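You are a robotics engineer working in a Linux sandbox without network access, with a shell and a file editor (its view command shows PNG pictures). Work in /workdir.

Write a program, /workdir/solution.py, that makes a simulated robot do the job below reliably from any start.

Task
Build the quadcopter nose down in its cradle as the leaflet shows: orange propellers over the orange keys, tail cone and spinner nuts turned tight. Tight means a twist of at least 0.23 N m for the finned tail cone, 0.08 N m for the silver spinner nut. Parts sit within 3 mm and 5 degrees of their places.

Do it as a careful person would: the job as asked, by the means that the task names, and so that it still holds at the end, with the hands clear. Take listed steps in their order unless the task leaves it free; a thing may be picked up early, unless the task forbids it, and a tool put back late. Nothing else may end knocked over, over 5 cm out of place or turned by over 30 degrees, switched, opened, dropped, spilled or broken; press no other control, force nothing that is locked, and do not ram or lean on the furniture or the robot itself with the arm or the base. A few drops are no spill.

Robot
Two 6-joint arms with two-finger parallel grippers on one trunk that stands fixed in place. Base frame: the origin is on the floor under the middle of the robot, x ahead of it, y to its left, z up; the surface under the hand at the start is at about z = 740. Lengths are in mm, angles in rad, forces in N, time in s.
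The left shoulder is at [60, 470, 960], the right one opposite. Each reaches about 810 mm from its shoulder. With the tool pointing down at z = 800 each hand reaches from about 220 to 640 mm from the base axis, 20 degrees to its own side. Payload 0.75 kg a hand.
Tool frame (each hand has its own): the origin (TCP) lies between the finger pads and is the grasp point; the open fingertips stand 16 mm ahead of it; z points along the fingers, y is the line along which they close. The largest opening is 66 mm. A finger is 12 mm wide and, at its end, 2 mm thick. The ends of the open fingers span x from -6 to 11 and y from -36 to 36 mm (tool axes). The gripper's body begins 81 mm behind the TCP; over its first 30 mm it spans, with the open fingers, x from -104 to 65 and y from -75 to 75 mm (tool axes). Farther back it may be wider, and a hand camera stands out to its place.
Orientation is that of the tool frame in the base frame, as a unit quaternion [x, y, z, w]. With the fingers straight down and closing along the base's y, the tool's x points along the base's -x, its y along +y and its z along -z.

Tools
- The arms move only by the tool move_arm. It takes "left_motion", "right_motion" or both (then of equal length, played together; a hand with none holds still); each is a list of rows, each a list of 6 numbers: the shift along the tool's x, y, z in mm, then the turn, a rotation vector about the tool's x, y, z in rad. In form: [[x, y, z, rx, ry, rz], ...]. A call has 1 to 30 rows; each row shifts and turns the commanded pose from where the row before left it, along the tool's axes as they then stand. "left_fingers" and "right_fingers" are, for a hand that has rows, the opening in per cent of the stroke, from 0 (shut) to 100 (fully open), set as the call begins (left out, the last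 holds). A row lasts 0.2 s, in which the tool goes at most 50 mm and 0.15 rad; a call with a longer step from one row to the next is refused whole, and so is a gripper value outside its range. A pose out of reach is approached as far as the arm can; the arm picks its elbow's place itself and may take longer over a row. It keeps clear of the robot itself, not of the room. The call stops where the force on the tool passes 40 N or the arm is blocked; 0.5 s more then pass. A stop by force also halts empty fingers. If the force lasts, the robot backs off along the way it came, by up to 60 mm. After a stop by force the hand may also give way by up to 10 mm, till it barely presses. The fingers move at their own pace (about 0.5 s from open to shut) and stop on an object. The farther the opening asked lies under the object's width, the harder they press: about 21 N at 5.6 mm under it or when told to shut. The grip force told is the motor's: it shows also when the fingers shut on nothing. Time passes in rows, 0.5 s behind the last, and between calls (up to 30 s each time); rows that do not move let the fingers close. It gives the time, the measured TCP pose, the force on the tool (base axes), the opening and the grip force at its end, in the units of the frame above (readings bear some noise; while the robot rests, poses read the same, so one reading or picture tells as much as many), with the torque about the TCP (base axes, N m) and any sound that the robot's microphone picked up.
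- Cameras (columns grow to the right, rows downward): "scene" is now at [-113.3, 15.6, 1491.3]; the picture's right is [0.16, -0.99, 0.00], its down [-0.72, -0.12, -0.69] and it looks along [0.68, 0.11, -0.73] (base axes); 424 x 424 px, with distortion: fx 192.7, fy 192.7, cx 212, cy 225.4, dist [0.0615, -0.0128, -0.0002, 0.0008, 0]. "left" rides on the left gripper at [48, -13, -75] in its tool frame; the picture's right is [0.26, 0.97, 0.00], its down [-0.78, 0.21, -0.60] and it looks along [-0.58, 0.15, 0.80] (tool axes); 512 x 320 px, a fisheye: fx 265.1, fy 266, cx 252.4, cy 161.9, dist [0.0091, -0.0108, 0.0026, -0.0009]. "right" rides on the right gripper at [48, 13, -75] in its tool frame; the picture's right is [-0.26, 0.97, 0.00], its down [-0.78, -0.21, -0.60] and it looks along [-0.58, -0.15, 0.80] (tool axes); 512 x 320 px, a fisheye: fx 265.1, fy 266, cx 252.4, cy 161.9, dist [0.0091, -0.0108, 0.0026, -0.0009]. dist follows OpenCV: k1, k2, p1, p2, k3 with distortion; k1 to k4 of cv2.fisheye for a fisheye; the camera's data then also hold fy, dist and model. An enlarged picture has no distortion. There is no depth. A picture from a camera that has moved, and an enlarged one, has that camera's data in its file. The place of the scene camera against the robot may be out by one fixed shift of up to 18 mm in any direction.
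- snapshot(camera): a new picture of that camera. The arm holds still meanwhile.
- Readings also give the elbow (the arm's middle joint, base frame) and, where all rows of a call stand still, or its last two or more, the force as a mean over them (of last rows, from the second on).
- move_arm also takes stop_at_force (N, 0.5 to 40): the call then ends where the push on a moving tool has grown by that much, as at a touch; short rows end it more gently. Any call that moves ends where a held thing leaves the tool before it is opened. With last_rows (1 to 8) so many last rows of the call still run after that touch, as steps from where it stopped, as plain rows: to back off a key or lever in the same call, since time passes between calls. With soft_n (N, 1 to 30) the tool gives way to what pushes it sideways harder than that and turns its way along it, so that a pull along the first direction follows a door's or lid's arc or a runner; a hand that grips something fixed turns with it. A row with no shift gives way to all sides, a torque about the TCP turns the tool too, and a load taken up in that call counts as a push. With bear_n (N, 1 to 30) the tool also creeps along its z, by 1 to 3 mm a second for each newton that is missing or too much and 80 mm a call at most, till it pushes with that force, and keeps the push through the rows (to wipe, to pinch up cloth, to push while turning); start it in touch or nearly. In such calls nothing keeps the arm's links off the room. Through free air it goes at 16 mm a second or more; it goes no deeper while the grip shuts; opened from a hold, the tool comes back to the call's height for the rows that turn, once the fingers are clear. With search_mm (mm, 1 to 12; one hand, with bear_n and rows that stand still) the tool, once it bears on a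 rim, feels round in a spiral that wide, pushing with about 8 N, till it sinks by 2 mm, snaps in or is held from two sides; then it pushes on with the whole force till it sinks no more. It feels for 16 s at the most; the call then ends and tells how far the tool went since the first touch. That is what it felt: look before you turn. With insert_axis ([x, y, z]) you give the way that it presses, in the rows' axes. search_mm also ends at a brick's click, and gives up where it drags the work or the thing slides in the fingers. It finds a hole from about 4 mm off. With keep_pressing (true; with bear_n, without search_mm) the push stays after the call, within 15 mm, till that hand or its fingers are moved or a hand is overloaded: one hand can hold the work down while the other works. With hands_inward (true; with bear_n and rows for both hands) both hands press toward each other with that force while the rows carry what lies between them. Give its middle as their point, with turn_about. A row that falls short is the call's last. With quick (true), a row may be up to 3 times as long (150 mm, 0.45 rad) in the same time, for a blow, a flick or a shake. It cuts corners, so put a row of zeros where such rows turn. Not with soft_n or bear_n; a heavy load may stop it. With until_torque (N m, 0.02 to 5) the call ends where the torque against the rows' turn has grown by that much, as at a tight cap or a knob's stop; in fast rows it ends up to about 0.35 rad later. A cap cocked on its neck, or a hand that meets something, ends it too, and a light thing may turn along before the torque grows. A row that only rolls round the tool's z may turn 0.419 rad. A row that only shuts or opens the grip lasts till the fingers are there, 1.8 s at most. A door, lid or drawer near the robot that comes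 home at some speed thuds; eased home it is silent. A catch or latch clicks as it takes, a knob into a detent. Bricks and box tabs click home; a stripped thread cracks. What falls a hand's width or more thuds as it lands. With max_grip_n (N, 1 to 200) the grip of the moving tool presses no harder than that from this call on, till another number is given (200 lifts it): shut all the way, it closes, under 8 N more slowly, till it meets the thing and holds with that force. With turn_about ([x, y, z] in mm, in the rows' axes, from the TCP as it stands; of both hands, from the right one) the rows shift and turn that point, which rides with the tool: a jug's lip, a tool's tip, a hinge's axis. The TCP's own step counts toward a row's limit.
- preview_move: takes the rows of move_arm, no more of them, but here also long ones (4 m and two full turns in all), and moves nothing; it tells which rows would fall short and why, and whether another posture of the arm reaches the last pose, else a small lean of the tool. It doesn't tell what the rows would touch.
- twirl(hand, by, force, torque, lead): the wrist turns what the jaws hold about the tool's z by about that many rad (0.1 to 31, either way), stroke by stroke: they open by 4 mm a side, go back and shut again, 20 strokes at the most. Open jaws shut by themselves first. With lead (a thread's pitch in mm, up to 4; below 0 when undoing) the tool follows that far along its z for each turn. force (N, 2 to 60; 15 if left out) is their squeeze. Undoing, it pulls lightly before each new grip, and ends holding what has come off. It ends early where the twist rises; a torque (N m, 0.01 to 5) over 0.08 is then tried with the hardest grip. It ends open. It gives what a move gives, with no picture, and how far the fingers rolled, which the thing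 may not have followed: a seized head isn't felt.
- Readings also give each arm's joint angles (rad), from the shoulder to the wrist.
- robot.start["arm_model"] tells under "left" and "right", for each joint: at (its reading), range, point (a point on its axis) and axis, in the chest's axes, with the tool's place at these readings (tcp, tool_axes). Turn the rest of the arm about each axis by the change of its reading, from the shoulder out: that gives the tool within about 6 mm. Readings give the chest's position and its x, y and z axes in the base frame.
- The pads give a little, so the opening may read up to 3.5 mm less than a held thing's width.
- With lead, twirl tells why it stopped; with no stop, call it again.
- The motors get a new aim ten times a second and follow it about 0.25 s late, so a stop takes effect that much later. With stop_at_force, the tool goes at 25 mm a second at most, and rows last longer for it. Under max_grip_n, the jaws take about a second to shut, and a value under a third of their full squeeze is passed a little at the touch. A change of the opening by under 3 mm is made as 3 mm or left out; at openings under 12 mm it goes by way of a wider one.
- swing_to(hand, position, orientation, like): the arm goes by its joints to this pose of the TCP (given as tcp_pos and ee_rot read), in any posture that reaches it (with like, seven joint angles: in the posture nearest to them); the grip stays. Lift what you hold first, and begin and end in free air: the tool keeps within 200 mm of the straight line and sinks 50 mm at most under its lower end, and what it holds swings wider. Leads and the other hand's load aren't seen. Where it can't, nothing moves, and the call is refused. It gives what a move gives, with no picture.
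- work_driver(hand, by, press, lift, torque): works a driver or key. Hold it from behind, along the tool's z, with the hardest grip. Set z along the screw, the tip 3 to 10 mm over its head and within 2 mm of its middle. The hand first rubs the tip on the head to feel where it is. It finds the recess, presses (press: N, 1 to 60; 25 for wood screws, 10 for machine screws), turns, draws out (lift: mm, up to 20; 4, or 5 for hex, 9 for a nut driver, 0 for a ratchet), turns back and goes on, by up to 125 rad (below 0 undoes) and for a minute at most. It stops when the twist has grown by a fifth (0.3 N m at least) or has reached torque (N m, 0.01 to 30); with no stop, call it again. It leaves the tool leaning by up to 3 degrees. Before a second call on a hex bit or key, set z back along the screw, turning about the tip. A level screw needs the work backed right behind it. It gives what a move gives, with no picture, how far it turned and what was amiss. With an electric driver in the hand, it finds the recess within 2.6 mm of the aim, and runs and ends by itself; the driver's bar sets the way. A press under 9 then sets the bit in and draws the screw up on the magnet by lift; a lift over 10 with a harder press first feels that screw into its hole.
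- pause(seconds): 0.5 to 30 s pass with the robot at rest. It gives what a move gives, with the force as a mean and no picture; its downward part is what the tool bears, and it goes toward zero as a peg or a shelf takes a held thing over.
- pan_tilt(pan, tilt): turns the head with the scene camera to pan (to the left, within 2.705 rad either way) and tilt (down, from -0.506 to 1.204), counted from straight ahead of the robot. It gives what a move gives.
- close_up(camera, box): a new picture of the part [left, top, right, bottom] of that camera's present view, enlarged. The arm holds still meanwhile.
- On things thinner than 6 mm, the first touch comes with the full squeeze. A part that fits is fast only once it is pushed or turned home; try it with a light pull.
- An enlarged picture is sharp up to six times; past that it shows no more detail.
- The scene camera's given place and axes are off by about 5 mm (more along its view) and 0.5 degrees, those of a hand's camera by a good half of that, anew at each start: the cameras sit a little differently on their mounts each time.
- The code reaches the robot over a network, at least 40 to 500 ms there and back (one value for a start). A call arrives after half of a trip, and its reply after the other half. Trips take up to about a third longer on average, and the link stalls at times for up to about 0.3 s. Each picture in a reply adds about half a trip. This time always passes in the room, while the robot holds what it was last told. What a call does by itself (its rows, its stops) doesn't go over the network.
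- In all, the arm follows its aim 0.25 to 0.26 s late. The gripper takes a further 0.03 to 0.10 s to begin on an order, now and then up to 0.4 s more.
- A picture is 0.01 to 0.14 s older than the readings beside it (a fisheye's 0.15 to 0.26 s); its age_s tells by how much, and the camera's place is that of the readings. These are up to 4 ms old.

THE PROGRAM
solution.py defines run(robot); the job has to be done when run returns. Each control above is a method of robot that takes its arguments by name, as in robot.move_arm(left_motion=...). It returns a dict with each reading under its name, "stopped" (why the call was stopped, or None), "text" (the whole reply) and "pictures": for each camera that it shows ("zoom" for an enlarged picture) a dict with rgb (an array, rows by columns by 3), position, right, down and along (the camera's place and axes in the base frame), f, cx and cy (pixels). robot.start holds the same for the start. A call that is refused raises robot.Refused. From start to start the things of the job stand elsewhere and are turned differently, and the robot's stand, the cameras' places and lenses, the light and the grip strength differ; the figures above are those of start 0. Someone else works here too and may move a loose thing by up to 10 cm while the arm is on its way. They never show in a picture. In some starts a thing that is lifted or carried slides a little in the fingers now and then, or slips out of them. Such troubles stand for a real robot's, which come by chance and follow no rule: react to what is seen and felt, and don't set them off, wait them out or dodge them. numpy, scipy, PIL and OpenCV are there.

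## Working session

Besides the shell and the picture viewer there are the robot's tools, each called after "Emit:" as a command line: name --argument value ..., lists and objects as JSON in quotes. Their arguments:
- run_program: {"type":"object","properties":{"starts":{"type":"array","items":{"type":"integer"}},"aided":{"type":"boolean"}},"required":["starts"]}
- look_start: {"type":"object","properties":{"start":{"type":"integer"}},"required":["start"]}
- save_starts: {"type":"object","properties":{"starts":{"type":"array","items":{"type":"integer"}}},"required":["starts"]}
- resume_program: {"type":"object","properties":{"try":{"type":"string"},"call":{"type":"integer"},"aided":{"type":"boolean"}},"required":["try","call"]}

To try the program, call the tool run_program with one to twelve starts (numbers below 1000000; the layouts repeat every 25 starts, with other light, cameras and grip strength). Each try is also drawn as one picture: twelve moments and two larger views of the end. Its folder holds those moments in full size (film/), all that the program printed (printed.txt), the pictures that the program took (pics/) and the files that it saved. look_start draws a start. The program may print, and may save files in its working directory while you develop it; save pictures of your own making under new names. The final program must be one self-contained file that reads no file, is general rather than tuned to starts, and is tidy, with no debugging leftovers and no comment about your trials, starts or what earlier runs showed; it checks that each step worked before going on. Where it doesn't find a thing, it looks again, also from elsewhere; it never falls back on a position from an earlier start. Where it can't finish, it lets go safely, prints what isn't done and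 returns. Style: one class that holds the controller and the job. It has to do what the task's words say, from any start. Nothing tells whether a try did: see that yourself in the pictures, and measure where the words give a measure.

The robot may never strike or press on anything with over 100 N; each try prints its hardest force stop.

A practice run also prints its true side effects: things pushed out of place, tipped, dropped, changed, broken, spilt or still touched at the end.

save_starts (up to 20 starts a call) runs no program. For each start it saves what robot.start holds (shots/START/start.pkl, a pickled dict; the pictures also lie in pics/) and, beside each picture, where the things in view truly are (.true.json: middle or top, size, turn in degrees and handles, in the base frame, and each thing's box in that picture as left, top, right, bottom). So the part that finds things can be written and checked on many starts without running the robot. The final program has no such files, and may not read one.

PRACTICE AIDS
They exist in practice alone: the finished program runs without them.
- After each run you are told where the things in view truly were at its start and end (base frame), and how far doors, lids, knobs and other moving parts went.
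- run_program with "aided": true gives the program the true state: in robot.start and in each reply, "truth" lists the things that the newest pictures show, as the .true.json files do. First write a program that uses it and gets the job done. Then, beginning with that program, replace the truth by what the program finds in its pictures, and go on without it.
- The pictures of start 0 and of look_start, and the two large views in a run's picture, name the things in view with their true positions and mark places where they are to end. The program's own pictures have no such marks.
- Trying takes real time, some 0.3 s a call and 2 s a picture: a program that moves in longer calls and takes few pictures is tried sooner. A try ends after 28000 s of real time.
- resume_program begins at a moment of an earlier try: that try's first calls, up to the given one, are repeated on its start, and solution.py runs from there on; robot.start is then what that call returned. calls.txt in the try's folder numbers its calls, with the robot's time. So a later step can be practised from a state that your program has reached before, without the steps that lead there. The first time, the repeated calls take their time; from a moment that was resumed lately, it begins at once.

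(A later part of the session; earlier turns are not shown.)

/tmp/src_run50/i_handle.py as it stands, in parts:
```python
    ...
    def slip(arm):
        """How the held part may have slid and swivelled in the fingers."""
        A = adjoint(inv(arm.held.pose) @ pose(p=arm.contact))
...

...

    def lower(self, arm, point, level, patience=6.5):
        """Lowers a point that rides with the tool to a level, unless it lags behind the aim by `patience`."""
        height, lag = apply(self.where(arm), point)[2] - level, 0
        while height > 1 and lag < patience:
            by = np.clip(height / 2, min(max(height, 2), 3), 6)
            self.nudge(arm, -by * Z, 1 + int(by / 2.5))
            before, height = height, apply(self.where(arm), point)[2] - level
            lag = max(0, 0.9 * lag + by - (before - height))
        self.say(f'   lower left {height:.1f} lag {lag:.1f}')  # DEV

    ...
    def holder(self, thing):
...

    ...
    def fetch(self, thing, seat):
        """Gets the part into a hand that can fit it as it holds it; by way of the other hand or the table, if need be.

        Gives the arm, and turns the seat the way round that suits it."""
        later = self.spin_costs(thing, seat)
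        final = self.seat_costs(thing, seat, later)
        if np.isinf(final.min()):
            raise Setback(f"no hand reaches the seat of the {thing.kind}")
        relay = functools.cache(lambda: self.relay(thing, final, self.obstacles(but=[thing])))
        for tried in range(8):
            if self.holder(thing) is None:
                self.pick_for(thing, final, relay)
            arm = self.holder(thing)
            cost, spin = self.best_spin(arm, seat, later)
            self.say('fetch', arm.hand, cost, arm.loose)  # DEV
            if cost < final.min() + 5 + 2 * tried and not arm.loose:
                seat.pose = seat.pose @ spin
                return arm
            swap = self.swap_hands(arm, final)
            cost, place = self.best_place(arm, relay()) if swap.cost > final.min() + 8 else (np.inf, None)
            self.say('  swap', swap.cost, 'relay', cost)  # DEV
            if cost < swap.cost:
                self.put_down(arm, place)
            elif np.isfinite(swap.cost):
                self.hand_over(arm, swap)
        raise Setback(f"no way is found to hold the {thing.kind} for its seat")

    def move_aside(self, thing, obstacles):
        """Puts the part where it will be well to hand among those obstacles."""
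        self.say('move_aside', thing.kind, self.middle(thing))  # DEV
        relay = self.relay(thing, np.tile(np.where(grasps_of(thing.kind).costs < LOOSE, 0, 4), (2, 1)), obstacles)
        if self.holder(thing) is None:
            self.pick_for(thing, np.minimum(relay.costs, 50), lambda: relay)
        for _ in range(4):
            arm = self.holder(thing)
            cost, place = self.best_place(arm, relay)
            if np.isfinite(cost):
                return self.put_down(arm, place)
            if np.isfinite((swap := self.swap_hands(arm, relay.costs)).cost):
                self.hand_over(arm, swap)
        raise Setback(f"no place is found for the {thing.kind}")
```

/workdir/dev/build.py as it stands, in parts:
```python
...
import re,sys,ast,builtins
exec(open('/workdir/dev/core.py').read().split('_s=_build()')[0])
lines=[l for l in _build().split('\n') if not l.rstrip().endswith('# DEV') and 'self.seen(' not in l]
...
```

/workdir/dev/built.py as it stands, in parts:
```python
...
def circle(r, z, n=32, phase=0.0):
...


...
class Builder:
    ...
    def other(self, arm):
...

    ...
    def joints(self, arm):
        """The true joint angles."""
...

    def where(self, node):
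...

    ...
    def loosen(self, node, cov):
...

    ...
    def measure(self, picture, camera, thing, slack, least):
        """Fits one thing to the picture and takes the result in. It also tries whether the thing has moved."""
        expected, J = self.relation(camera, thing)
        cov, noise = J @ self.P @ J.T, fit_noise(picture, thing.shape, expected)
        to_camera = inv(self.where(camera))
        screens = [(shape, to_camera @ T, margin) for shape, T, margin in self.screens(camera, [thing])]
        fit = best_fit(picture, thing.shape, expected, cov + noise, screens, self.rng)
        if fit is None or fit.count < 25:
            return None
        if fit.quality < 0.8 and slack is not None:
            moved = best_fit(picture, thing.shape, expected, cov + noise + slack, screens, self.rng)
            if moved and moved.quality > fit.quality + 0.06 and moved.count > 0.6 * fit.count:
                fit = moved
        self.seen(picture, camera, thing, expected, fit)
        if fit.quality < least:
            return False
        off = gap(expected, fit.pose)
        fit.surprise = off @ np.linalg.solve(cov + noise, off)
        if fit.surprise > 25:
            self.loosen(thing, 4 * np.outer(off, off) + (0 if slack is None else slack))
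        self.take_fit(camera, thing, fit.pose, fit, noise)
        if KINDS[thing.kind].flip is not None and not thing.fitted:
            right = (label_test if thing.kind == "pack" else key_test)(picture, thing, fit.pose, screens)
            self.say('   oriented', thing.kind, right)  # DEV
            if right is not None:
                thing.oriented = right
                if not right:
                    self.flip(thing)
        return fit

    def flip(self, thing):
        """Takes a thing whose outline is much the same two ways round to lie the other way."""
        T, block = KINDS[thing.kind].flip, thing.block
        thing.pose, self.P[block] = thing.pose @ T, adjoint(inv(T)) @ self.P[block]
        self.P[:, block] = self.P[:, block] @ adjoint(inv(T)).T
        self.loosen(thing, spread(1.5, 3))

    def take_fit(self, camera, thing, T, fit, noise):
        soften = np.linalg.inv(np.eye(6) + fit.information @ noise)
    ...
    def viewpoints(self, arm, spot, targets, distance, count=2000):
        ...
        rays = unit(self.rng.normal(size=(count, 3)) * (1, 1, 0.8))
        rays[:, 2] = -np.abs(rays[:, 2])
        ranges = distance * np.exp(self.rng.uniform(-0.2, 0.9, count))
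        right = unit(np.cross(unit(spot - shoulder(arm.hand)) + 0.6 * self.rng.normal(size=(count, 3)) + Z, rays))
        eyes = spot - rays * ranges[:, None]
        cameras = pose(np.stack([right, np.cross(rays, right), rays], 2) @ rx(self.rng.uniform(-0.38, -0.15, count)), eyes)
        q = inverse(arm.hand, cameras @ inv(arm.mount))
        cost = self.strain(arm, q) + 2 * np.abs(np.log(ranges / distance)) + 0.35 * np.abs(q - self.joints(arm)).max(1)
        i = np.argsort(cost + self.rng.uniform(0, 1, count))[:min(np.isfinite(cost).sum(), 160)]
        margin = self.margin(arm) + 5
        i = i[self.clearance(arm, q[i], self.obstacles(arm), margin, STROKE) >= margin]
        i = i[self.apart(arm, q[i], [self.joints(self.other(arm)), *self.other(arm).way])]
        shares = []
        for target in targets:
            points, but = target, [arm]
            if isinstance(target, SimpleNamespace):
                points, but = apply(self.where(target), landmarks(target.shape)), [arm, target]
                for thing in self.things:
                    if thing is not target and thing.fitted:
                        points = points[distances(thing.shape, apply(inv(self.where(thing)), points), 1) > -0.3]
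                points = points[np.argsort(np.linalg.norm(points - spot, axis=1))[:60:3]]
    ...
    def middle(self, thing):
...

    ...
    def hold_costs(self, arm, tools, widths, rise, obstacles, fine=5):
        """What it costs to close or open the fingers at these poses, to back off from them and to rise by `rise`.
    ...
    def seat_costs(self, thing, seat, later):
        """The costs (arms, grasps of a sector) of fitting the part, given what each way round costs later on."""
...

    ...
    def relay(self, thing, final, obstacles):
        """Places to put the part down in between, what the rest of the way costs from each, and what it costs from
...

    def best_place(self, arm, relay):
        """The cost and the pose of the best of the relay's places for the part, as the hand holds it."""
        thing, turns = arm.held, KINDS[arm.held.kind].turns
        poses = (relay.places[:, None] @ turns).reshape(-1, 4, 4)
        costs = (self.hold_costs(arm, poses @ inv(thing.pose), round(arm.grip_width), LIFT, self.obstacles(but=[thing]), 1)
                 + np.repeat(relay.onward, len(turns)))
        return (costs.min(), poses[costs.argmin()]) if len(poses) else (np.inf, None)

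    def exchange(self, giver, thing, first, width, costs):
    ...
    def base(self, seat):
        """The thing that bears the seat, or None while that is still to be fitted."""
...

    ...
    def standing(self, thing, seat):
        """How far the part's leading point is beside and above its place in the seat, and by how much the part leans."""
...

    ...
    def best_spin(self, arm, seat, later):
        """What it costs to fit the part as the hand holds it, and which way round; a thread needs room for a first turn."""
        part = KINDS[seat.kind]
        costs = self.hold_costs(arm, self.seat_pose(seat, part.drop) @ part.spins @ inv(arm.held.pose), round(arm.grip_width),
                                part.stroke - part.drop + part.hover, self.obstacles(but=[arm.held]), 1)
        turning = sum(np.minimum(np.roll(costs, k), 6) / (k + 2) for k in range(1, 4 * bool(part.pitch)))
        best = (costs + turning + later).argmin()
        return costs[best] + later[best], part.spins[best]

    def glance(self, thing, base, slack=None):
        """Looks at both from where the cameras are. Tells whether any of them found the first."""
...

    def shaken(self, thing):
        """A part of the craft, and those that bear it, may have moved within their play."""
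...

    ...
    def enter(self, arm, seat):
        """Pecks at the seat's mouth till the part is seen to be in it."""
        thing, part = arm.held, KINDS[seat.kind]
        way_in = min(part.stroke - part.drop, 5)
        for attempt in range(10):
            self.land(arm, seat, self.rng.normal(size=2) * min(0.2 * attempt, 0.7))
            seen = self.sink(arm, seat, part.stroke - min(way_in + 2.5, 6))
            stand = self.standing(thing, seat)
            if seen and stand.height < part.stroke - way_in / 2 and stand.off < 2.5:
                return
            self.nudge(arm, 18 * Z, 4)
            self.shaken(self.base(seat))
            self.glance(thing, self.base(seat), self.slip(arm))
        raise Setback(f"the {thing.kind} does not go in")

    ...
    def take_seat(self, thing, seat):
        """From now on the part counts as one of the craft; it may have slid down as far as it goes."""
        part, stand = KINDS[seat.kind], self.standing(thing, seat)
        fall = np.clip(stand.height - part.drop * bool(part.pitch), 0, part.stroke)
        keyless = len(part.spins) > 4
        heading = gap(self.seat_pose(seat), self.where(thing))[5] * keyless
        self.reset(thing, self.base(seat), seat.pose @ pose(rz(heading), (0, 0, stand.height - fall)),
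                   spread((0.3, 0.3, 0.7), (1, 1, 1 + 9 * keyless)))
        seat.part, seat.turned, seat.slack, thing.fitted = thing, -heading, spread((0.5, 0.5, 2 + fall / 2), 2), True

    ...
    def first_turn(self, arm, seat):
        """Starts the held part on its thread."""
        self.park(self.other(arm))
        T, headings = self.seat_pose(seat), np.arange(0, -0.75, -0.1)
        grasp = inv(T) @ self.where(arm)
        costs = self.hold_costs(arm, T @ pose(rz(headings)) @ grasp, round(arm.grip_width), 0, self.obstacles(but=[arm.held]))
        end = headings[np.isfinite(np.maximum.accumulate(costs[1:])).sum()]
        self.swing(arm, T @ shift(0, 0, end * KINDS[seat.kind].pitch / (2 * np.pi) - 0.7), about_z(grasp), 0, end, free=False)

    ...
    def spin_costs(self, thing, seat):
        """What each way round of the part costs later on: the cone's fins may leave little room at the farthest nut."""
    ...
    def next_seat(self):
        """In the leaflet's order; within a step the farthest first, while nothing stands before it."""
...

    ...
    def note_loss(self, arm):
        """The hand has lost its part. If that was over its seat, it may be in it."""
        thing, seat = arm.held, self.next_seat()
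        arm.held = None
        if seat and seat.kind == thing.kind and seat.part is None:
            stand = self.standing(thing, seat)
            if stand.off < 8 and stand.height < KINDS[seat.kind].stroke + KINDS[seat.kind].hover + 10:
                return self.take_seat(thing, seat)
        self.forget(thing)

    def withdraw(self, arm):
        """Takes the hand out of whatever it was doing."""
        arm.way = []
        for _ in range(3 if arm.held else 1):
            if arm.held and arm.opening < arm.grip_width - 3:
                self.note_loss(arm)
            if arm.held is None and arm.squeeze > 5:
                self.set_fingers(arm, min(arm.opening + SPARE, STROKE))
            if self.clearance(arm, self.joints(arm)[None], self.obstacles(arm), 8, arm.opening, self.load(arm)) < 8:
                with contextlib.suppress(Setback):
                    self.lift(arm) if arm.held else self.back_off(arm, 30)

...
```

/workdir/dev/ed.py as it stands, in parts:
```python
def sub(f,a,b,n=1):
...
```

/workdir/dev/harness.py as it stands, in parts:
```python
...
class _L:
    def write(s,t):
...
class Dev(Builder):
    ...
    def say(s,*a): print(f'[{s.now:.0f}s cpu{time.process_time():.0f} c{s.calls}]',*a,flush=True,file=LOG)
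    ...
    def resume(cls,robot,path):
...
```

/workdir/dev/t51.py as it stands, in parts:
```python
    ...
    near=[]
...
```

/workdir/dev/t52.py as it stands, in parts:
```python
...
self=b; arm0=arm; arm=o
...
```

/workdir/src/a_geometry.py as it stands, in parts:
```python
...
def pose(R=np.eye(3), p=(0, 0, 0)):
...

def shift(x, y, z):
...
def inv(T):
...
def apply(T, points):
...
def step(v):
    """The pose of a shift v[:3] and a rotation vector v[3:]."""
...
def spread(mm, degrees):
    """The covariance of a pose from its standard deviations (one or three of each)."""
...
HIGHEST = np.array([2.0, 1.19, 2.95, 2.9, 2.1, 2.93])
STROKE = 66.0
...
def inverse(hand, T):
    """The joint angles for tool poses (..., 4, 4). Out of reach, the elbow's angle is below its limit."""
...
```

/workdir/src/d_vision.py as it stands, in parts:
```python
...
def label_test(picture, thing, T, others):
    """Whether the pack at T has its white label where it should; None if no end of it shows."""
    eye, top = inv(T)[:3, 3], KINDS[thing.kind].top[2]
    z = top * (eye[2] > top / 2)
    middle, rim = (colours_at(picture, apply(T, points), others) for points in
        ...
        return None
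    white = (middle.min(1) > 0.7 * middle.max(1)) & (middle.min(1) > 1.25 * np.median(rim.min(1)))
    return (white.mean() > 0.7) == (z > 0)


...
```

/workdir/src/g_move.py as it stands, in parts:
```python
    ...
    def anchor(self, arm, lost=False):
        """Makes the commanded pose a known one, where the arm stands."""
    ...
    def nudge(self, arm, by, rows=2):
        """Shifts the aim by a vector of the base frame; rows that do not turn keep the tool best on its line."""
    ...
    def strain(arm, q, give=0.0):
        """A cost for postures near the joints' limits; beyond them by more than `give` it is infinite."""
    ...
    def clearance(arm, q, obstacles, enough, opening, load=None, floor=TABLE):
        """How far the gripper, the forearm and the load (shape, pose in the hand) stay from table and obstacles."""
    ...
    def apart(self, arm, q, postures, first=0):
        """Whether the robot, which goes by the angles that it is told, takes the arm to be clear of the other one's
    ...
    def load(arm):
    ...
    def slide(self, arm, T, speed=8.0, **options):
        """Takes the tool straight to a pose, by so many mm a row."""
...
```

```bash
cd /workdir; grep -n "CHECKPOINT t[1-5] " runs/050_start17/log.txt; awk '/SEAT [0-9]+ nut/{n++} n>=1' runs/050_start17/log.txt | awk '!(/TEXT stops so far/ && !/\|/)' | grep -v " scan " | cut -c1-250 | head -90; cd dev; python3 t51.py 050_start17 t1 t2 t3 t4 t5
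```

```text
669:[982s cpu100 c855] CHECKPOINT t1 469 MB
712:[1062s cpu108 c920] CHECKPOINT t2 469 MB
718:[1066s cpu108 c924] CHECKPOINT t3 469 MB
724:[1070s cpu108 c928] CHECKPOINT t4 469 MB
730:[1074s cpu108 c932] CHECKPOINT t5 469 MB
[969s cpu99 c850] SEAT 12 nut [546.43  55.04 949.86]
[978s cpu100 c853]   fit 443 right nut q0.14 n112 d3.4/2.2 r2.3
[982s cpu100 c855]   fit 444 right nut q0.23 n112 d14.7/0.7 r2.0
[982s cpu100 c855] SETBACK RuntimeError('the nut is not where it was') pick_for:2140 < fetch:2178 < fit:2345 < install:2706 < install:81 < advance:2786
[982s cpu100 c855] CHECKPOINT t1 469 MB
[992s cpu100 c858]   fit 445 scene nut q0.78 n36 d0.4/3.1 r0.4
[992s cpu100 c859]   fit 446 scene nut q0.77 n32 d0.8/6.2 r0.3
[992s cpu100 c860]   fit 447 scene nut q0.71 n35 d0.2/4.1 r0.3
[992s cpu101 c861]   fit 448 scene nut q0.02 n33 d0.3/0.8 r0.0
[997s cpu101 c863]   fit 449 right nut q0.06 n114 d0.5/-0.1 r0.1
[1001s cpu102 c868]   fit 452 right nut q0.05 n111 d0.2/-0.2 r0.2
[1006s cpu104 c873]   fit 455 right nut q0.79 n111 d0.9/-1.0 r1.7
[1006s cpu104 c873] SEAT 12 nut [546.44  55.05 949.86]
[1008s cpu105 c875]   fit 456 right nut q0.75 n118 d0.3/0.4 r0.4
[1008s cpu105 c875] pick_for nut [ inf 0.27] [0.17 0.43] [ inf 1.96]
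[1015s cpu105 c877]   fit 457 right nut q0.86 n105 d0.1/-0.7 r0.9
[1017s cpu105 c879]   fit 458 right nut q0.83 n107 d1.2/0.5 r0.5
[1022s cpu105 c884] grip nut width 16 14.4 [ 0.55  0.4   0.53 -0.11 -0.32  0.08]
[1023s cpu106 c886]   fit 459 right nut q0.81 n66 d1.6/0.1 r1.5
[1023s cpu106 c886] fetch right 0.9919710818287704 False
[1035s cpu106 c889]   fit 460 right nut q0.78 n68 d0.1/-0.1 r0.7
[1035s cpu106 c890]   fit 461 right wing q0.81 n71 d1.3/-0.1 r1.7
[1035s cpu106 c891]   fit 462 right nut q0.76 n68 d0.0/0.2 r0.3
[1035s cpu106 c892]   fit 463 scene wing q0.84 n79 d0.3/1.5 r0.3
[1040s cpu106 c895]   fit 464 left nut q0.67 n80 d0.8/-2.1 r0.8
[1040s cpu107 c896]   fit 465 left wing q0.61 n285 d1.1/0.0 r0.4
[1040s cpu107 c896] lined nut [-1.15 -4.91 28.54] rot [ 0.79 -0.07  2.28] [-0.6, -1.4, -0.3] 14.4
[1042s cpu107 c898]   fit 466 left nut q0.78 n65 d0.1/0.9 r0.3
[1042s cpu107 c899]   fit 467 left wing q0.61 n282 d0.5/0.4 r0.1
[1042s cpu107 c900]   fit 468 right nut q0.76 n70 d0.0/0.5 r0.2
[1042s cpu107 c901]   fit 469 right wing q0.74 n38 d0.2/-0.1 r0.1
[1042s cpu107 c902]   fit 470 scene wing q0.86 n71 d0.2/-0.4 r0.0
[1046s cpu107 c904]    land nut [-1.64  0.17 11.71] rot [ 0.1  -0.38  0.25] [-3.5, -3.5, -1.3] 14.4
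[1048s cpu107 c906]    land nut [ 0.4  -0.3  12.92] rot [-0.16 -0.23 -0.11] [6.8, 5.9, -0.1] 14.4
[1052s cpu107 c910]    lower left 2.6 lag 6.7
[1052s cpu107 c911]   fit 471 left nut q0.77 n66 d0.3/0.8 r0.8
[1052s cpu107 c912]   fit 472 left wing q0.60 n269 d0.7/-0.5 r0.8
[1052s cpu107 c913]   fit 473 right nut q0.76 n70 d0.3/0.4 r0.8
[1052s cpu108 c915]   fit 474 scene wing q0.83 n63 d0.5/-0.2 r0.1
[1052s cpu108 c915] sunk nut [-0.87  0.74  4.87] rot [-0.11  0.25 -0.73] [6.0, 5.7, 2.3] 14.1
[1061s cpu108 c919]    TEXT stops so far: 1, the hardest at 46 N | stopped in row 4 (right hand): the force on the tool passed its limit at 46 N (the readings are from after the stop); the commanded pose is now the measured one
[1062s cpu108 c920] SETBACK RuntimeError('the right arm was stopped: stopped in row 4 (right hand): the force on the tool passed its limit at 46 N (the readings are from after the stop); the commanded pose is now the measured one') send:1686 < follow
[1062s cpu108 c920] CHECKPOINT t2 469 MB
[1063s cpu108 c921]    TEXT stops so far: 2, the hardest at 50 N | stopped in row 3 (right hand): the force on the tool passed its limit at 50 N (the readings are from after the stop); the commanded pose is now the measured one
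[1065s cpu108 c923]    TEXT stops so far: 3, the hardest at 52 N | stopped in row 3 (right hand): the force on the tool passed its limit at 52 N (the readings are from after the stop); the commanded pose is now the measured one
[1066s cpu108 c924] SETBACK RuntimeError('the right arm was stopped: stopped in row 3 (right hand): the force on the tool passed its limit at 52 N (the readings are from after the stop); the commanded pose is now the measured one') send:1686 < follow
[1066s cpu108 c924] CHECKPOINT t3 469 MB
[1067s cpu108 c925]    TEXT stops so far: 4, the hardest at 53 N | stopped in row 3 (right hand): the force on the tool passed its limit at 53 N (the readings are from after the stop); the commanded pose is now the measured one
[1070s cpu108 c927]    TEXT stops so far: 5, the hardest at 63 N | stopped in row 3 (right hand): the force on the tool passed its limit at 63 N (the readings are from after the stop); the commanded pose is now the measured one
[1070s cpu108 c928] SETBACK RuntimeError('the right arm was stopped: stopped in row 3 (right hand): the force on the tool passed its limit at 63 N (the readings are from after the stop); the commanded pose is now the measured one') send:1686 < follow
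[1070s cpu108 c928] CHECKPOINT t4 469 MB
[1072s cpu108 c929]    TEXT stops so far: 6, the hardest at 63 N | stopped in row 3 (right hand): the force on the tool passed its limit at 58 N (the readings are from after the stop); the commanded pose is now the measured one
[1074s cpu108 c931]    TEXT stops so far: 7, the hardest at 63 N | stopped in row 3 (right hand): the force on the tool passed its limit at 49 N (the readings are from after the stop); the commanded pose is now the measured one
[1074s cpu108 c932] SETBACK RuntimeError('the right arm was stopped: stopped in row 3 (right hand): the force on the tool passed its limit at 49 N (the readings are from after the stop); the commanded pose is now the measured one') send:1686 < follow
[1074s cpu108 c932] CHECKPOINT t5 469 MB
[1076s cpu108 c933]    TEXT stops so far: 8, the hardest at 63 N | stopped in row 3 (right hand): the force on the tool passed its limit at 54 N (the readings are from after the stop); the commanded pose is now the measured one
[1082s cpu108 c936]   fit 475 scene nut q0.75 n36 d0.5/3.5 r0.4
[1082s cpu108 c937]   fit 476 scene nut q0.77 n32 d0.8/6.4 r0.3
[1082s cpu108 c938]   fit 477 scene nut q0.71 n35 d0.3/4.1 r0.3
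[1082s cpu108 c938] SEAT 12 nut [547.13  54.35 948.64]
[1087s cpu108 c940]   fit 478 right nut q0.74 n78 d1.1/-0.3 r4.8
[1087s cpu109 c941]   fit 479 right wing q0.67 n283 d0.8/-0.7 r0.9
[1091s cpu109 c943]   fit 480 left nut q0.63 n116 d1.5/1.4 r2.8
[1091s cpu109 c944]   fit 481 left wing q0.63 n342 d0.7/-0.9 r0.5
[1091s cpu109 c944] gauge True nut [-0.36 -0.04  5.34] rot [-0.08  0.62  0.71]
[1091s cpu109 c944] arc left (-30, 0, 0) [132.5  55.   95. ] 6.246927210536095 0.6379438082036465
[1099s cpu109 c947]   fit 482 left wing q0.56 n257 d1.2/-0.1 r0.3
[1099s cpu109 c948]   fit 483 left nut q0.72 n121 d0.6/0.2 r1.2
[1103s cpu110 c951]   fit 484 left wing q0.56 n258 d0.2/-0.1 r0.8
[1103s cpu110 c952]   fit 485 left nut q0.67 n122 d0.1/1.4 r0.6
[1110s cpu110 c956]    stroke 2154 [ 0.44 -2.5   1.66] 14.1 [0.08, 0.09, -0.02] [([546.0, 46.0, 961.0], 80.0)] twist -0.02 [1.5, -1.6, 3.5]
[1119s cpu110 c959]    stroke 2076 [ 0.55 -2.99  1.92] 14.8 [0.01, 0.0, -0.01] [([546.0, 46.0, 961.0], 3.0)] twist -0.01 [-6.7, 4.5, -1.2]
[1129s cpu110 c964]    stroke 1998 [-0.15 -2.73  4.19] 14.4 [0.07, 0.03, 0.0] [([545.0, 48.0, 962.0], -72.0)] twist -0.00 [-2.6, 0.8, -0.7]
[1132s cpu110 c966]   fit 486 left wing q0.55 n260 d0.7/-0.1 r0.6
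[1132s cpu110 c967]   fit 487 left nut q0.66 n123 d0.4/1.8 r0.8
[1139s cpu110 c971]    stroke 1920 [-0.73 -0.95 -0.05] 14.1 [0.02, -0.08, 0.08] [([546.0, 48.0, 962.0], -148.0)] twist 0.09 [-6.5, 4.4, 0.9]
[1148s cpu110 c975]    stroke 1843 [ 0.09 -1.81  0.31] 14.4 [0.0, -0.08, 0.1] [([546.0, 47.0, 961.0], 133.0)] twist 0.10 [-8.1, 4.2, -0.2]
[1157s cpu110 c978]    stroke 1765 [-0.01 -1.01  0.99] 14.8 [-0.03, -0.11, 0.07] [([546.0, 48.0, 960.0], 56.0)] twist 0.08 [-6.8, 3.9, 0.1]
[1160s cpu110 c980]   fit 488 left wing q0.56 n263 d0.2/-0.4 r0.6
[1160s cpu111 c981]   fit 489 left nut q0.66 n122 d0.2/-0.4 r1.0
[1166s cpu111 c983]    stroke 1688 [ 0.18 -0.01  0.22] 14.1 [0.02, -0.15, 0.07] [([546.0, 50.0, 961.0], -14.0)] twist 0.08 [-5.4, 3.3, -2.4]
[1173s cpu111 c985]    stroke 1610 [-0.12  0.17  2.48] 14.1 [-0.03, -0.09, 0.07] [([546.0, 49.0, 960.0], -100.0)] twist 0.08 [-5.8, 4.3, -2.0]
[1180s cpu111 c987]    stroke 1533 [0.68 0.49 1.95] 14.8 [0.0, -0.11, 0.08] [([546.0, 48.0, 960.0], -179.0)] twist 0.10 [-6.1, 3.1, -0.2]
[1184s cpu111 c989]   fit 490 left wing q0.55 n266 d0.1/0.5 r0.1
[1184s cpu111 c990]   fit 491 left nut q0.66 n121 d0.4/1.4 r1.0
[1188s cpu111 c991]    stroke 1456 [-0.29  1.14  2.05] 14.8 [0.01, -0.14, 0.04] [([546.0, 50.0, 960.0], 104.0)] twist 0.06 [-6.3, 5.6, -2.3]
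[1197s cpu111 c994]    stroke 1378 [-0.98  0.44 -1.66] 14.1 [0.09, -0.13, 0.03] [([545.0, 49.0, 961.0], 31.0)] twist 0.03 [-1.8, 1.7, -2.8]
[1204s cpu111 c996]    stroke 1301 [0.11 1.02 0.99] 14.1 [-0.04, -0.15, 0.1] [([546.0, 50.0, 959.0], -55.0)] twist 0.12 [-7.0, 3.7, 0.4]
[1208s cpu111 c998]   fit 492 left wing q0.55 n283 d0.9/0.0 r0.9
[1208s cpu111 c999]   fit 493 left nut q0.59 n121 d0.0/0.9 r1.4
t1 left q [ 0.22  0.84  0.95  1.07  1.86 -0.9 ] tcp [492.87 201.91 970.71] z [-0.55 -0.74 -0.38] x [-0.59  0.67 -0.45] open 65.9 strain 0.25037843515431774
     []
t1 right q [0.14 0.75 1.37 0.35 1.33 2.62] tcp [ 497.82 -341.86  801.24] z [-0.31  0.29 -0.9 ] x [ 0.85  0.52 -0.12] open 65.9 strain 0.2620025502030719
     []
t2 left q [ 0.24 -0.62  1.94 -0.06  1.58  0.23] tcp [ 269.56  431.61 1120.64] z [ 0.24  0.   -0.97] x [-0.97 -0.   -0.24] open 65.9 strain 0.027835710565431354
     []
t2 right q [0.8  0.79 0.85 0.12 0.7  3.  ] tcp [534.66  41.38 969.63] z [ 0.44  0.57 -0.69] x [0.44 0.53 0.72] open 26.3 strain inf
     ['fing-cone 0.2', 'palm-cone 17.3', 'palm-wing 14.5', 'fing-wing 10.6', 'palm-orange 16.0', 'fing-white  10.0', 'fing-nut 3.4']
t3 left q [ 0.24 -0.62  1.94 -0.06  1.58  0.23] tcp [ 269.56  431.61 1120.64] z [ 0.24  0.   -0.97] x [-0.97 -0.   -0.24] open 65.9 strain 0.027835710565431354
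     []
t3 right q [0.8  0.76 0.92 0.13 0.61 2.99] tcp [535.28  41.73 973.64] z [ 0.47  0.59 -0.65] x [0.42 0.5  0.76] open 26.3 strain inf
     ['fing-cone 0.4', 'palm-cone 16.6', 'palm-wing 11.3', 'fing-wing 12.3', 'palm-orange 12.4', 'fing-white  12.2', 'fing-nut 4.4']
t4 left q [ 0.24 -0.62  1.94 -0.06  1.58  0.23] tcp [ 269.56  431.71 1120.54] z [ 0.24  0.   -0.97] x [-0.97 -0.   -0.24] open 65.9 strain 0.027769834857672697
     []
t4 right q [0.81 0.73 0.99 0.11 0.51 2.94] tcp [536.17  43.24 981.23] z [ 0.51  0.61 -0.6 ] x [0.34 0.5  0.8 ] open 25.9 strain inf
     ['fing-cone 0.6', 'palm-cone 14.4', 'palm-wing 8.0', 'fing-wing 15.0', 'palm-orange 9.5', 'fing-white  19.2', 'fing-nut 7.0']
t5 left q [ 0.24 -0.62  1.94 -0.06  1.58  0.23] tcp [ 269.56  431.71 1120.54] z [ 0.24  0.   -0.97] x [-0.97 -0.   -0.24] open 65.9 strain 0.027769834857672697
     []
t5 right q [0.81 0.7  1.04 0.13 0.43 2.93] tcp [536.72  42.43 986.33] z [ 0.53  0.63 -0.56] x [0.32 0.47 0.82] open 25.9 strain inf
     ['fing-cone 2.0', 'palm-cone 14.8', 'palm-wing 6.5', 'fing-wing 18.8', 'palm-orange 8.0', 'fing-nut 9.4']
```

```bash
cd /workdir; cat src/e_estimate.py | sed -n 1,146p; grep -n "def aim" -A8 src/a_geometry.py; grep -n "^def r[xyz]\b\|^def r[xyz](" -A3 src/a_geometry.py; grep -n "def weigh_down" -A22 src/*.py; grep -n "back_off\|self.lift" src/*.py
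```

```text
# ---------------------------------------------------------------- the controller and the job

SAG = np.array([0, 2.6, 3.6, 9.0, 9.0, 9.0]) * 1e-3         # how far a joint stays off its aim, per N m of weight
FRICTION = np.array([4.8, 10.5, 7.5, 3.6, 2.6, 5.0]) * 1e-3     # and by its friction
PLAY = spread(0.25, 0.05)
LIFT = 50.0
CARES = (1, 1, 0.6, 0.3)      # the shares of the usual clearance with which a way is sought
STRETCHED = 0.39      # the elbow's angle below which the arm follows its aim badly
GIVE = 0.08      # by how much a joint may pass the limits that plans keep to
Setback = RuntimeError      # raised where a step did not work out


class Builder:
    """Builds the quadcopter.

    One Kalman filter holds the errors of the joints' readings and of the cameras' mounts, and the poses of all things.
    Each of these is a node with a pose in its parent's axes, and each picture ties two nodes together."""

    def __init__(self, robot):
        self.robot, self.rng = robot, np.random.default_rng(0)
        self.P, self.nodes, self.things, self.arms = np.zeros((0, 0)), [], [], []
        self.seats, self.duds, self.hint, self.setbacks, self.patience = [], [], None, 0, 60
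        self.table = self.add_node(np.eye(4), spread(0, 0))
        pictures = robot.start["pictures"]
        self.scene = self.add_node(told_pose(pictures["scene"]), spread(11, 0.5), name="scene", lens=pictures["scene"])
        for hand in HANDS:
            arm = self.add_node(np.eye(4), PLAY, hand=hand, held=None, way=[], command=None, read=None, errors=np.zeros(10),
                                leads=np.array([-FRICTION, FRICTION]),
                                error_block=self.add_block(np.diag(np.radians([1.2, 0.7, 0.7, 3.5, 3.5, 3.5,
                                                                               0.03, 0.05, 0.15, 0.15]) ** 2)))
            self.arms.append(arm)
        self.take_readings(robot.start)
        for arm in self.arms:
            arm.mount = inv(arm.read) @ told_pose(pictures[arm.hand])
            arm.camera = self.add_node(arm.mount, spread(2.5, 0.25), arm, name=arm.hand, lens=pictures[arm.hand])

    # ---- the estimate

    def add_block(self, cov):
        block = slice(len(self.P), len(self.P) + len(cov))
        self.P = np.pad(self.P, (0, len(cov)))
        self.P[block, block] = cov
        return block

    def add_node(self, T, cov, parent=None, **more):
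        self.nodes.append(SimpleNamespace(number=len(self.nodes), pose=T, parent=parent, block=self.add_block(cov), **more))
        return self.nodes[-1]

    def add_thing(self, kind, T, cov):
        self.things.append(self.add_node(T, cov, kind=kind, shape=shape_of(*KINDS[kind].model), fitted=False,
                                         sure=False, doubts=0, oriented=KINDS[kind].flip is None, moves=0))
        return self.things[-1]

    def say(self, *words):   # DEV
        pass   # DEV

    def named(self, kind):
        return [thing for thing in self.things if thing.kind == kind]

    def other(self, arm):
        return self.arms[arm is self.arms[0]]

    @staticmethod
    def error_slopes(arm, q):
        """Each joint's reading is off by a constant, and the four in the middle also by the load on them."""
        slopes = np.zeros(np.shape(q) + (10,))
        slopes[..., :6] = np.eye(6)
        slopes[..., range(1, 5), range(6, 10)] = weight_torques(arm.hand, q)[..., 1:5]
        return slopes

    def joints(self, arm):
        """The true joint angles."""
        q = inverse(arm.hand, arm.read)
        return q + self.error_slopes(arm, q) @ arm.errors

    def where(self, node):
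        if hasattr(node, "hand"):
            return forward(node.hand, self.joints(node)) @ node.pose
        return node.pose if node.parent is None else self.where(node.parent) @ node.pose

    def slopes(self, node):
        """How the node's pose, in its own axes, follows the filter's state."""
        J = np.zeros((6, len(self.P)))
        if hasattr(node, "hand"):
            q, T = self.joints(node), self.where(node)
            J[:, node.error_block] = (adjoint(pose(T[:3, :3].T)) @ jacobian(node.hand, q, T[:3, 3])
                                      @ self.error_slopes(node, q))
        elif node.parent is not None:
            J = adjoint(inv(node.pose)) @ self.slopes(node.parent)
        J[:, node.block] += np.eye(6)
        return J

    def relation(self, base, node):
        """The node's pose in the axes of another, and its slopes."""
        T = inv(self.where(base)) @ self.where(node)
        return T, self.slopes(node) - adjoint(inv(T)) @ self.slopes(base)

    def doubt(self, base, node, point=(0, 0, 0)):
        """The covariance, in the base frame's axes, of where a point of the node lies against the other node."""
        J = self.where(node)[:3, :3] @ np.c_[np.eye(3), -skew(point)] @ self.relation(base, node)[1]
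        return J @ self.P @ J.T

    def absorb(self, base, node, T, information, pull=np.zeros(6)):
        """Takes in a measurement: the node stands near T in the axes of `base`."""
        total = np.zeros(len(self.P))
        for _ in range(3):
            expected, J = self.relation(base, node)
            A = self.P @ J.T
            gain = A @ np.linalg.inv(np.eye(6) + information @ J @ A)
            change = gain @ (pull + information @ (gap(expected, T) + J @ total)) - total
            total += change
            for each in self.nodes:
                each.pose = each.pose @ step(change[each.block])
            for arm in self.arms:
                arm.errors = arm.errors + change[arm.error_block]
        self.P -= gain @ information @ A.T
        self.P = (self.P + self.P.T) / 2

    def loosen(self, node, cov):
        self.P[node.block, node.block] += cov

    def reset(self, node, parent, T, cov):
        """Forgets where the node was."""
        node.parent, node.pose = parent, T
        self.P[node.block] = self.P[:, node.block] = 0
        self.loosen(node, cov)

    def attach(self, node, parent):
        """From now on the node rides with `parent`, or with nothing."""
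        node.pose, J = (self.where(node), self.slopes(node)) if parent is None else self.relation(parent, node)
        node.parent = parent
        self.P[node.block] = J @ self.P
        self.P[:, node.block] = self.P @ J.T

    def take_readings(self, reply):
        for arm in self.arms:
            before = arm.read
            arm.read = pose(Rotation.from_quat(reply[arm.hand + "_ee_rot"]).as_matrix(), reply[arm.hand + "_tcp_pos"])
            arm.opening, arm.squeeze = float(reply[arm.hand + "_grip_width"]), float(reply[arm.hand + "_gripper_force"])
            if before is not None:
                kept = np.exp(-max(stride(gap(before, arm.read)) - 0.5, 0) / 120)
                arm.pose = step(kept * gap(np.eye(4), arm.pose))
                self.P[arm.block] *= kept
                self.P[:, arm.block] *= kept
                self.loosen(arm, (1 - kept ** 2) * PLAY)

90:def aim(p, z, x_hint):
91-    """The pose at p with its z along z and its x as near to x_hint as may be."""
92-    z = unit(z)
93-    x = unit(np.asarray(x_hint, float) - z * np.dot(x_hint, z))
94-    return pose(np.c_[x, skew(z) @ x, z], p)
95-
96-
97-def eased(rows):
98-    """The shares of a way of so many full rows that are done after each row, with a gentle start and end."""
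src/f_zfind.py:27:    def weigh_down(self, thing):
src/f_zfind.py-28-        """Takes in that a part which lies about on the ground touches it."""
src/f_zfind.py-29-        T = self.where(thing)
src/f_zfind.py-30-        corners = apply(T, thing.shape.corners)
src/f_zfind.py-31-        heights = corners[:, 2] - self.ground(corners, 4)[:, 2]
src/f_zfind.py-32-        if heights.min() < 3:
src/f_zfind.py-33-            J = np.r_[T[2, :3], np.cross(thing.shape.corners[heights.argmin()], T[2, :3])] / 0.6
src/f_zfind.py-34-            self.absorb(self.table, thing, T, np.outer(J, J), -J * heights.min() / 0.6)
src/f_zfind.py-35-
src/f_zfind.py-36-    def on_table(self, spots, inset=0):
src/f_zfind.py-37-        """Which spots are on the table, in whose middle part the cradle is fixed."""
src/f_zfind.py-38-        x, y = (spots[:, :2] - self.cradle.pose[:2, 3]).T
src/f_zfind.py-39-        return (x > inset - 275) & (np.abs(y) < 660 - inset)
src/f_zfind.py-40-
src/f_zfind.py-41-    def overview(self, camera, low, high, zoom):
src/f_zfind.py-42-        """A top view of the table between two corners (x, y)."""
src/f_zfind.py-43-        lens, size = camera.lens, np.array(camera.lens["rgb"].shape[1::-1])
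src/f_zfind.py-44-        points = np.linspace(np.linspace(low, (low[0], high[1]), 9), np.linspace((high[0], low[1]), high, 9), 9)
src/f_zfind.py-45-        points = apply(inv(self.where(camera)), np.c_[points.reshape(-1, 2), np.full(81, TABLE)])
src/f_zfind.py-46-        pixels = lens_pixels(lens, points).clip(0, size)
src/f_zfind.py-47-        side = int(np.clip(size[0] * lens["f"] / (zoom * np.median(points[:, 2])), size[0] / 5, size[1]))
src/f_zfind.py-48-        starts = [np.linspace(a, b - side, int(np.ceil((b - a) / (0.94 * side))))
src/f_zfind.py-49-                  for a, b in zip(pixels.min(0), pixels.max(0) + 1)]
src/i_handle.py:71:    def back_off(self, arm, by=45):
src/i_handle.py:108:        self.lift(arm)
src/i_handle.py:119:        self.back_off(arm)
src/i_handle.py:132:        self.back_off(giver)
src/j_build.py:145:        self.back_off(arm)
src/k_screw.py:58:        self.back_off(arm)
src/k_screw.py:203:        self.back_off(arm, 28)
src/l_job.py:112:                    self.lift(arm) if arm.held else self.back_off(arm, 30)
```

```bash
cd /workdir/dev; export OPENBLAS_NUM_THREADS=1; grep -n "^def r[xyz]\|^r[xyz] \|^rx" -A2 ../src/a_geometry.py; cat > /tmp/e1.py <<'E'
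import sys; sys.path.insert(0,'/workdir/dev')
from ed import sub
sub('d_', '''    """Whether the pack at T has its white label where it should; None if no end of it shows."""''',
 '''    """Whether the pack at T has its white label where it should; None if no end of it shows, or glare hides its colour."""''')
sub('d_', '''    return (white.mean() > 0.7) == (z > 0)
''', '''    if white.mean() > 0.7:
        return z > 0
    return z == 0 if white.mean() < 0.4 and np.median(rim[:, 1] / rim[:, 0]) > 1.3 else None
''')
sub('e_', 'oriented=KINDS[kind].flip is None', 'oriented=int(KINDS[kind].flip is None)')
sub('f_s', '''                thing.oriented = right
                if not right:
                    self.flip(thing)
''', '''                thing.oriented = min(thing.oriented + (1 if right else -1), 3)      # the views for it, less those against
                if thing.oriented < 0:
                    self.flip(thing)
''')
sub('f_s', '''        self.loosen(thing, spread(1.5, 3))
''', '''        self.loosen(thing, spread(1.5, 3))
        thing.oriented = 0
''')
sub('f_s', '''        i = np.argsort(cost + self.rng.uniform(0, 1, count))[:min(np.isfinite(cost).sum(), 160)]
        margin = self.margin(arm) + 5
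        i = i[self.clearance(arm, q[i], self.obstacles(arm), margin, STROKE) >= margin]
        i = i[self.apart(arm, q[i], [self.joints(self.other(arm)), *self.other(arm).way])]
''', '''        order, margin = np.argsort(cost + self.rng.uniform(0, 1, count))[:np.isfinite(cost).sum()], self.margin(arm) + 5
        for i in (order[:160], order):
            i = i[self.clearance(arm, q[i], self.obstacles(arm), margin, STROKE) >= margin]
            i = i[self.apart(arm, q[i], [self.joints(self.other(arm)), *self.other(arm).way])][:120]
            if len(i) > 15:
                break
''')
s=open('/workdir/src/i_handle.py').read()
a=s.index('    def back_off('); b=s.index('    def lower(')
s=s[:a]+'''    def draw_out(self, arm, axes, far):
        """Takes the hand so far along the z of those axes; from under or behind something, it first goes aside."""
        start, obstacles, best, first = self.where(arm), self.obstacles(arm), -np.inf, 5 if arm.held else 1
        for aside in np.vstack([0 * Z, *(circle(radius, 0, 16) for radius in (10, 25, 55, 90))]):
            way = np.vstack([np.linspace(first * Z, aside + 5 * Z, 10), np.linspace(aside + 9 * Z, aside + far * Z, 10)]) @ axes.T
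            q = inverse(arm.hand, pose(p=way) @ start)
            if np.isfinite(self.strain(arm, q, GIVE + 0.02)).all():
                spare = self.clearance(arm, q, obstacles, 4, arm.opening, self.load(arm))
                straight = not aside.any() and spare.min() > (min(spare[0], 2) - 1 if arm.held else 2)
                worth = (spare.min() + spare.mean() - 0.04 * np.sqrt(np.linalg.norm(aside))
                         + self.rng.uniform(0, 0.1 * self.setbacks))
                if straight or worth > best and spare[1:].min() > 0:
                    best, corners = np.inf if straight else worth, way[[0, 9, -1] if aside.any() else [-1]]
                if straight:
                    break
        if best == -np.inf:
            self.nudge(arm, far * axes[:, 2], 10)
            return self.anchor(arm)
        self.say('   draw_out', best, corners @ axes) if best < np.inf else None  # DEV
        for corner in corners:
            self.slide(arm, pose(p=corner) @ start, 11 if best == np.inf else 5)

    def back_off(self, arm, far=45):
        self.draw_out(arm, -self.where(arm)[:3, :3], far)

    def lift(self, arm):
        self.draw_out(arm, np.eye(3), LIFT)

'''+s[b:]
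open('/workdir/src/i_handle.py','w').write(s)
sub('l_', 'for _ in range(3 if arm.held else 1):', 'for _ in range(3):')
sub('l_', '''            if stand.off < 8 and stand.height < KINDS[seat.kind].stroke + KINDS[seat.kind].hover + 10:
''', '''            if stand.off < 12 and stand.height < KINDS[seat.kind].stroke + LIFT + 30:
''')
sub('j_', '''        part, stand = KINDS[seat.kind], self.standing(thing, seat)
        fall = np.clip(stand.height - part.drop * bool(part.pitch), 0, part.stroke)
        keyless = len(part.spins) > 4
''', '''        part = KINDS[seat.kind]
        height, keyless = min(self.standing(thing, seat).height, part.stroke), len(part.spins) > 4
        fall = max(height - part.drop * bool(part.pitch), 0)
''')
sub('j_', '(0, 0, stand.height - fall)', '(0, 0, height - fall)')
sub('j_', '''        """Pecks at the seat's mouth till the part is seen to be in it."""''',
 '''        """Pecks at the seat's mouth till the part is seen to be in it, or the seat comes up with it."""''')
sub('j_', '''            stand = self.standing(thing, seat)
            if seen and stand.height < part.stroke - way_in / 2 and stand.off < 2.5:
                return
            self.nudge(arm, 18 * Z, 4)
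            self.shaken(self.base(seat))
            self.glance(thing, self.base(seat), self.slip(arm))
''', '''            stand, level = self.standing(thing, seat), self.middle(thing)[2]
            if seen and stand.height < part.stroke - way_in / 2 + 0.1 * attempt and stand.off < 2.5:
                return
            self.nudge(arm, 18 * Z, 4)
            self.shaken(self.base(seat))
            seen = self.glance(thing, self.base(seat), self.slip(arm))
            rise, parted = self.middle(thing)[2] - level, self.standing(thing, seat).height - stand.height
            self.say(f'   rise {rise:.1f} parted {parted:.1f}')  # DEV
            if seen and stand.height < part.stroke + 1.5 and stand.off < 2.5 and rise > 3.5 and parted < rise / 3:
                return self.nudge(arm, -16 * Z, 4)
''')
sub('k_', '''        end = headings[np.isfinite(np.maximum.accumulate(costs[1:])).sum()]
''', '''        end = headings[max((np.maximum.accumulate(costs[1:]) < 5).sum(), int(np.isfinite(costs[1])))]
''')
sub('h_', '''    def best_place(self, arm, relay):
        """The cost and the pose of the best of the relay's places for the part, as the hand holds it."""
        thing, turns = arm.held, KINDS[arm.held.kind].turns
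        poses = (relay.places[:, None] @ turns).reshape(-1, 4, 4)
        costs = (self.hold_costs(arm, poses @ inv(thing.pose), round(arm.grip_width), LIFT, self.obstacles(but=[thing]), 1)
                 + np.repeat(relay.onward, len(turns)))
        return (costs.min(), poses[costs.argmin()]) if len(poses) else (np.inf, None)
''', '''    def best_place(self, arm, relay, leans=(0,)):
        """The cost and the pose of the best of the relay's places for the part, as the hand holds it.

        It may be set down leaning by one of those angles about the fingers' closing line, the first that will do."""
        thing, turns = arm.held, KINDS[arm.held.kind].turns
        level = (relay.places[:, None] @ turns).reshape(-1, 4, 4)
        for lean in leans if len(level) else ():
            poses = level @ inv(thing.pose) @ step(np.r_[0 * Y, lean * Y]) @ thing.pose
            poses[:, 2, 3] += np.subtract(*(apply(T, thing.shape.corners)[..., 2].min(-1) for T in (level, poses)))
            costs = (self.hold_costs(arm, poses @ inv(thing.pose), round(arm.grip_width), LIFT, self.obstacles(but=[thing]), 1)
                     + np.repeat(relay.onward, len(turns)))
            if np.isfinite(costs.min()):
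                return costs.min(), poses[costs.argmin()]
        return np.inf, None
''')
sub('i_', '''            cost, place = self.best_place(arm, relay()) if swap.cost > final.min() + 8 else (np.inf, None)
''', '''            leans = LEANS if tried and np.isinf(swap.cost) else (0,)
            cost, place = self.best_place(arm, relay(), leans) if swap.cost > final.min() + 8 else (np.inf, None)
''')
sub('i_', '''        for _ in range(4):
            arm = self.holder(thing)
            cost, place = self.best_place(arm, relay)
''', '''        for leans in [(0,)] * 3 + [LEANS]:
            arm = self.holder(thing)
            cost, place = self.best_place(arm, relay, leans)
''')
sub('e_', '''STRETCHED = ''', '''LEANS = (0, 0.15, -0.15, 0.3, -0.3, 0.5, -0.5, 0.7, -0.7)      # for setting a part down, where nothing else will do
STRETCHED = ''')
E
python3 /tmp/e1.py; cat > t53.py <<'E'
from harness import *
import time
b=Dev.resume(None,'/workdir/runs/050_start18/ck_t5.pkl'); b.setbacks=0
arm=[a for a in b.arms if a.held][0]; th=arm.held; seat=b.next_seat()
later=b.spin_costs(th,seat); final=b.seat_costs(th,seat,later)
r=b.relay(th,final,b.obstacles(but=[th]))
for l in LEANS:
  t=time.time(); c,p=b.best_place(arm,r,(l,)); print(l,c,None if p is None else (p[:3,2],p[:3,3],apply(p,th.shape.corners)[:,2].min()),time.time()-t)
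for n in ('t2','t3','t4','t5'):
  b=Dev.resume(None,f'/workdir/runs/050_start17/ck_{n}.pkl'); b.setbacks=1
  arm=b.arms[1]; T=b.where(arm)
  b.slide=lambda arm,G,s: print('   slide',(inv(T)@G)[:3,3],G[:3,3]-T[:3,3],s)
  b.nudge=lambda arm,v,s: print('   nudge',v); b.anchor=lambda a:None
  print(n, b.joints(arm)-arm.errors[:6],HIGHEST); t=time.time(); b.back_off(arm,30); print(time.time()-t)
  print([b.clearance(arm,inverse(arm.hand,T@shift(0,0,-k))[None],b.obstacles(arm),8,arm.opening)[0].round(1) for k in range(-15,46,5)])
E
python3 t53.py; python3 t52.py | sed -n 5,8p
```

```text
17:rx, ry, rz = (functools.partial(about, axis) for axis in range(3))
18-
19-
0 inf None 0.008961915969848633
0.15 13.81246362952048 (array([-0.  ,  0.15,  0.99]), array([362.31, -22.49, 743.15]), np.float64(740.0)) 0.023958444595336914
-0.15 inf None 0.006405353546142578
0.3 13.090205864963114 (array([ 0.29, -0.06,  0.96]), array([369.84, -18.55, 748.78]), np.float64(740.0)) 0.032714128494262695
-0.3 inf None 0.006784915924072266
0.5 12.922387324552808 (array([ 0.47, -0.1 ,  0.88]), array([366.46, -17.81, 755.95]), np.float64(740.0)) 0.029182910919189453
-0.5 inf None 0.006030559539794922
0.7 12.63718358415892 (array([0.4 , 0.5 , 0.76]), array([343.36,  28.19, 762.49]), np.float64(740.0)) 0.027302980422973633
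-0.7 inf None 0.00471043586730957
t2 [0.77 0.79 0.85 0.16 0.74 3.01] [2.   1.19 2.95 2.9  2.1  2.93]
[1062s cpu3 c920]    draw_out 4.071973199423752 [[ -0.    -0.     1.  ]
 [-23.1   -9.57   5.  ]
 [-23.1   -9.57  30.  ]]
   slide [ 0. -0. -1.] [-0.44 -0.57  0.69] 5
   slide [23.1   9.57 -5.  ] [15.47  3.47 19.96] 5
   slide [ 23.1    9.57 -30.  ] [  4.39 -10.73  37.29] 5
0.18808197975158691
[np.float64(-2.1), np.float64(-1.3), np.float64(-0.4), np.float64(0.4), np.float64(1.5), np.float64(2.9), np.float64(4.2), np.float64(5.6), np.float64(7.3), np.float64(8.0), np.float64(8.0), np.float64(8.0), np.float64(8.0)]
t3 [0.77 0.76 0.92 0.17 0.65 3.  ] [2.   1.19 2.95 2.9  2.1  2.93]
[1066s cpu4 c924]    draw_out 4.222557785654624 [[ 0.   -0.    1.  ]
 [-7.07 -7.07  5.  ]
 [-7.07 -7.07 30.  ]]
   slide [ 0.  0. -1.] [-0.47 -0.59  0.65] 5
   slide [ 7.07  7.07 -5.  ] [ 6.09 -3.86  8.55] 5
   slide [  7.07   7.07 -30.  ] [ -5.7  -18.66  24.89] 5
0.10843682289123535
[np.float64(-2.1), np.float64(-1.2), np.float64(-0.3), np.float64(0.5), np.float64(1.7), np.float64(3.1), np.float64(4.4), np.float64(5.8), np.float64(7.7), np.float64(8.0), np.float64(8.0), np.float64(8.0), np.float64(8.0)]
t4 [0.78 0.73 0.98 0.16 0.55 2.95] [2.   1.19 2.95 2.9  2.1  2.93]
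[1070s cpu4 c928]    draw_out 4.709446841273038 [[  0.     0.     1.  ]
 [ -9.57 -23.1    5.  ]
 [ -9.57 -23.1   30.  ]]
   slide [ 0.  0. -1.] [-0.51 -0.61  0.6 ] 5
   slide [ 9.57 23.1  -5.  ] [ 18.96 -12.44  11.66] 5
   slide [  9.57  23.1  -30.  ] [  6.21 -27.76  26.76] 5
0.12961459159851074
[np.float64(-1.8), np.float64(-1.0), np.float64(-0.1), np.float64(0.8), np.float64(2.1), np.float64(3.5), np.float64(4.8), np.float64(6.6), np.float64(8.0), np.float64(8.0), np.float64(8.0), np.float64(8.0), np.float64(8.0)]
t5 [0.78 0.7  1.03 0.17 0.47 2.94] [2.   1.19 2.95 2.9  2.1  2.93]
   slide [  0.   0. -30.] [-15.92 -18.95  16.95] 11
0.008736610412597656
[np.float64(-0.6), np.float64(-1.5), np.float64(1.1), np.float64(2.1), np.float64(3.5), np.float64(4.8), np.float64(6.6), np.float64(8.0), np.float64(8.0), np.float64(8.0), np.float64(8.0), np.float64(8.0), np.float64(8.0)]
120 [0.7 0.5 0.5] [2.71 3.18 3.3 ] 105 [0.6  0.65 0.7  0.7  0.7 ] [True, True, True] 1.3305108547210693
120 [0.5  0.5  0.55] [3.1  3.35 3.36] 107 [0.6  0.6  0.65 0.7  0.8 ] [True, True, True] 0.85017991065979
120 [0.5 0.5 0.5] [3.28 3.33 3.41] 109 [0.7 0.7 0.7 0.7 0.8] [True, True, True] 0.9051682949066162
120 [0.7 0.5 0.5] [2.51 3.23 3.31] 109 [0.65 0.65 0.65 0.7  0.8 ] [True, True, True] 0.8631258010864258
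```

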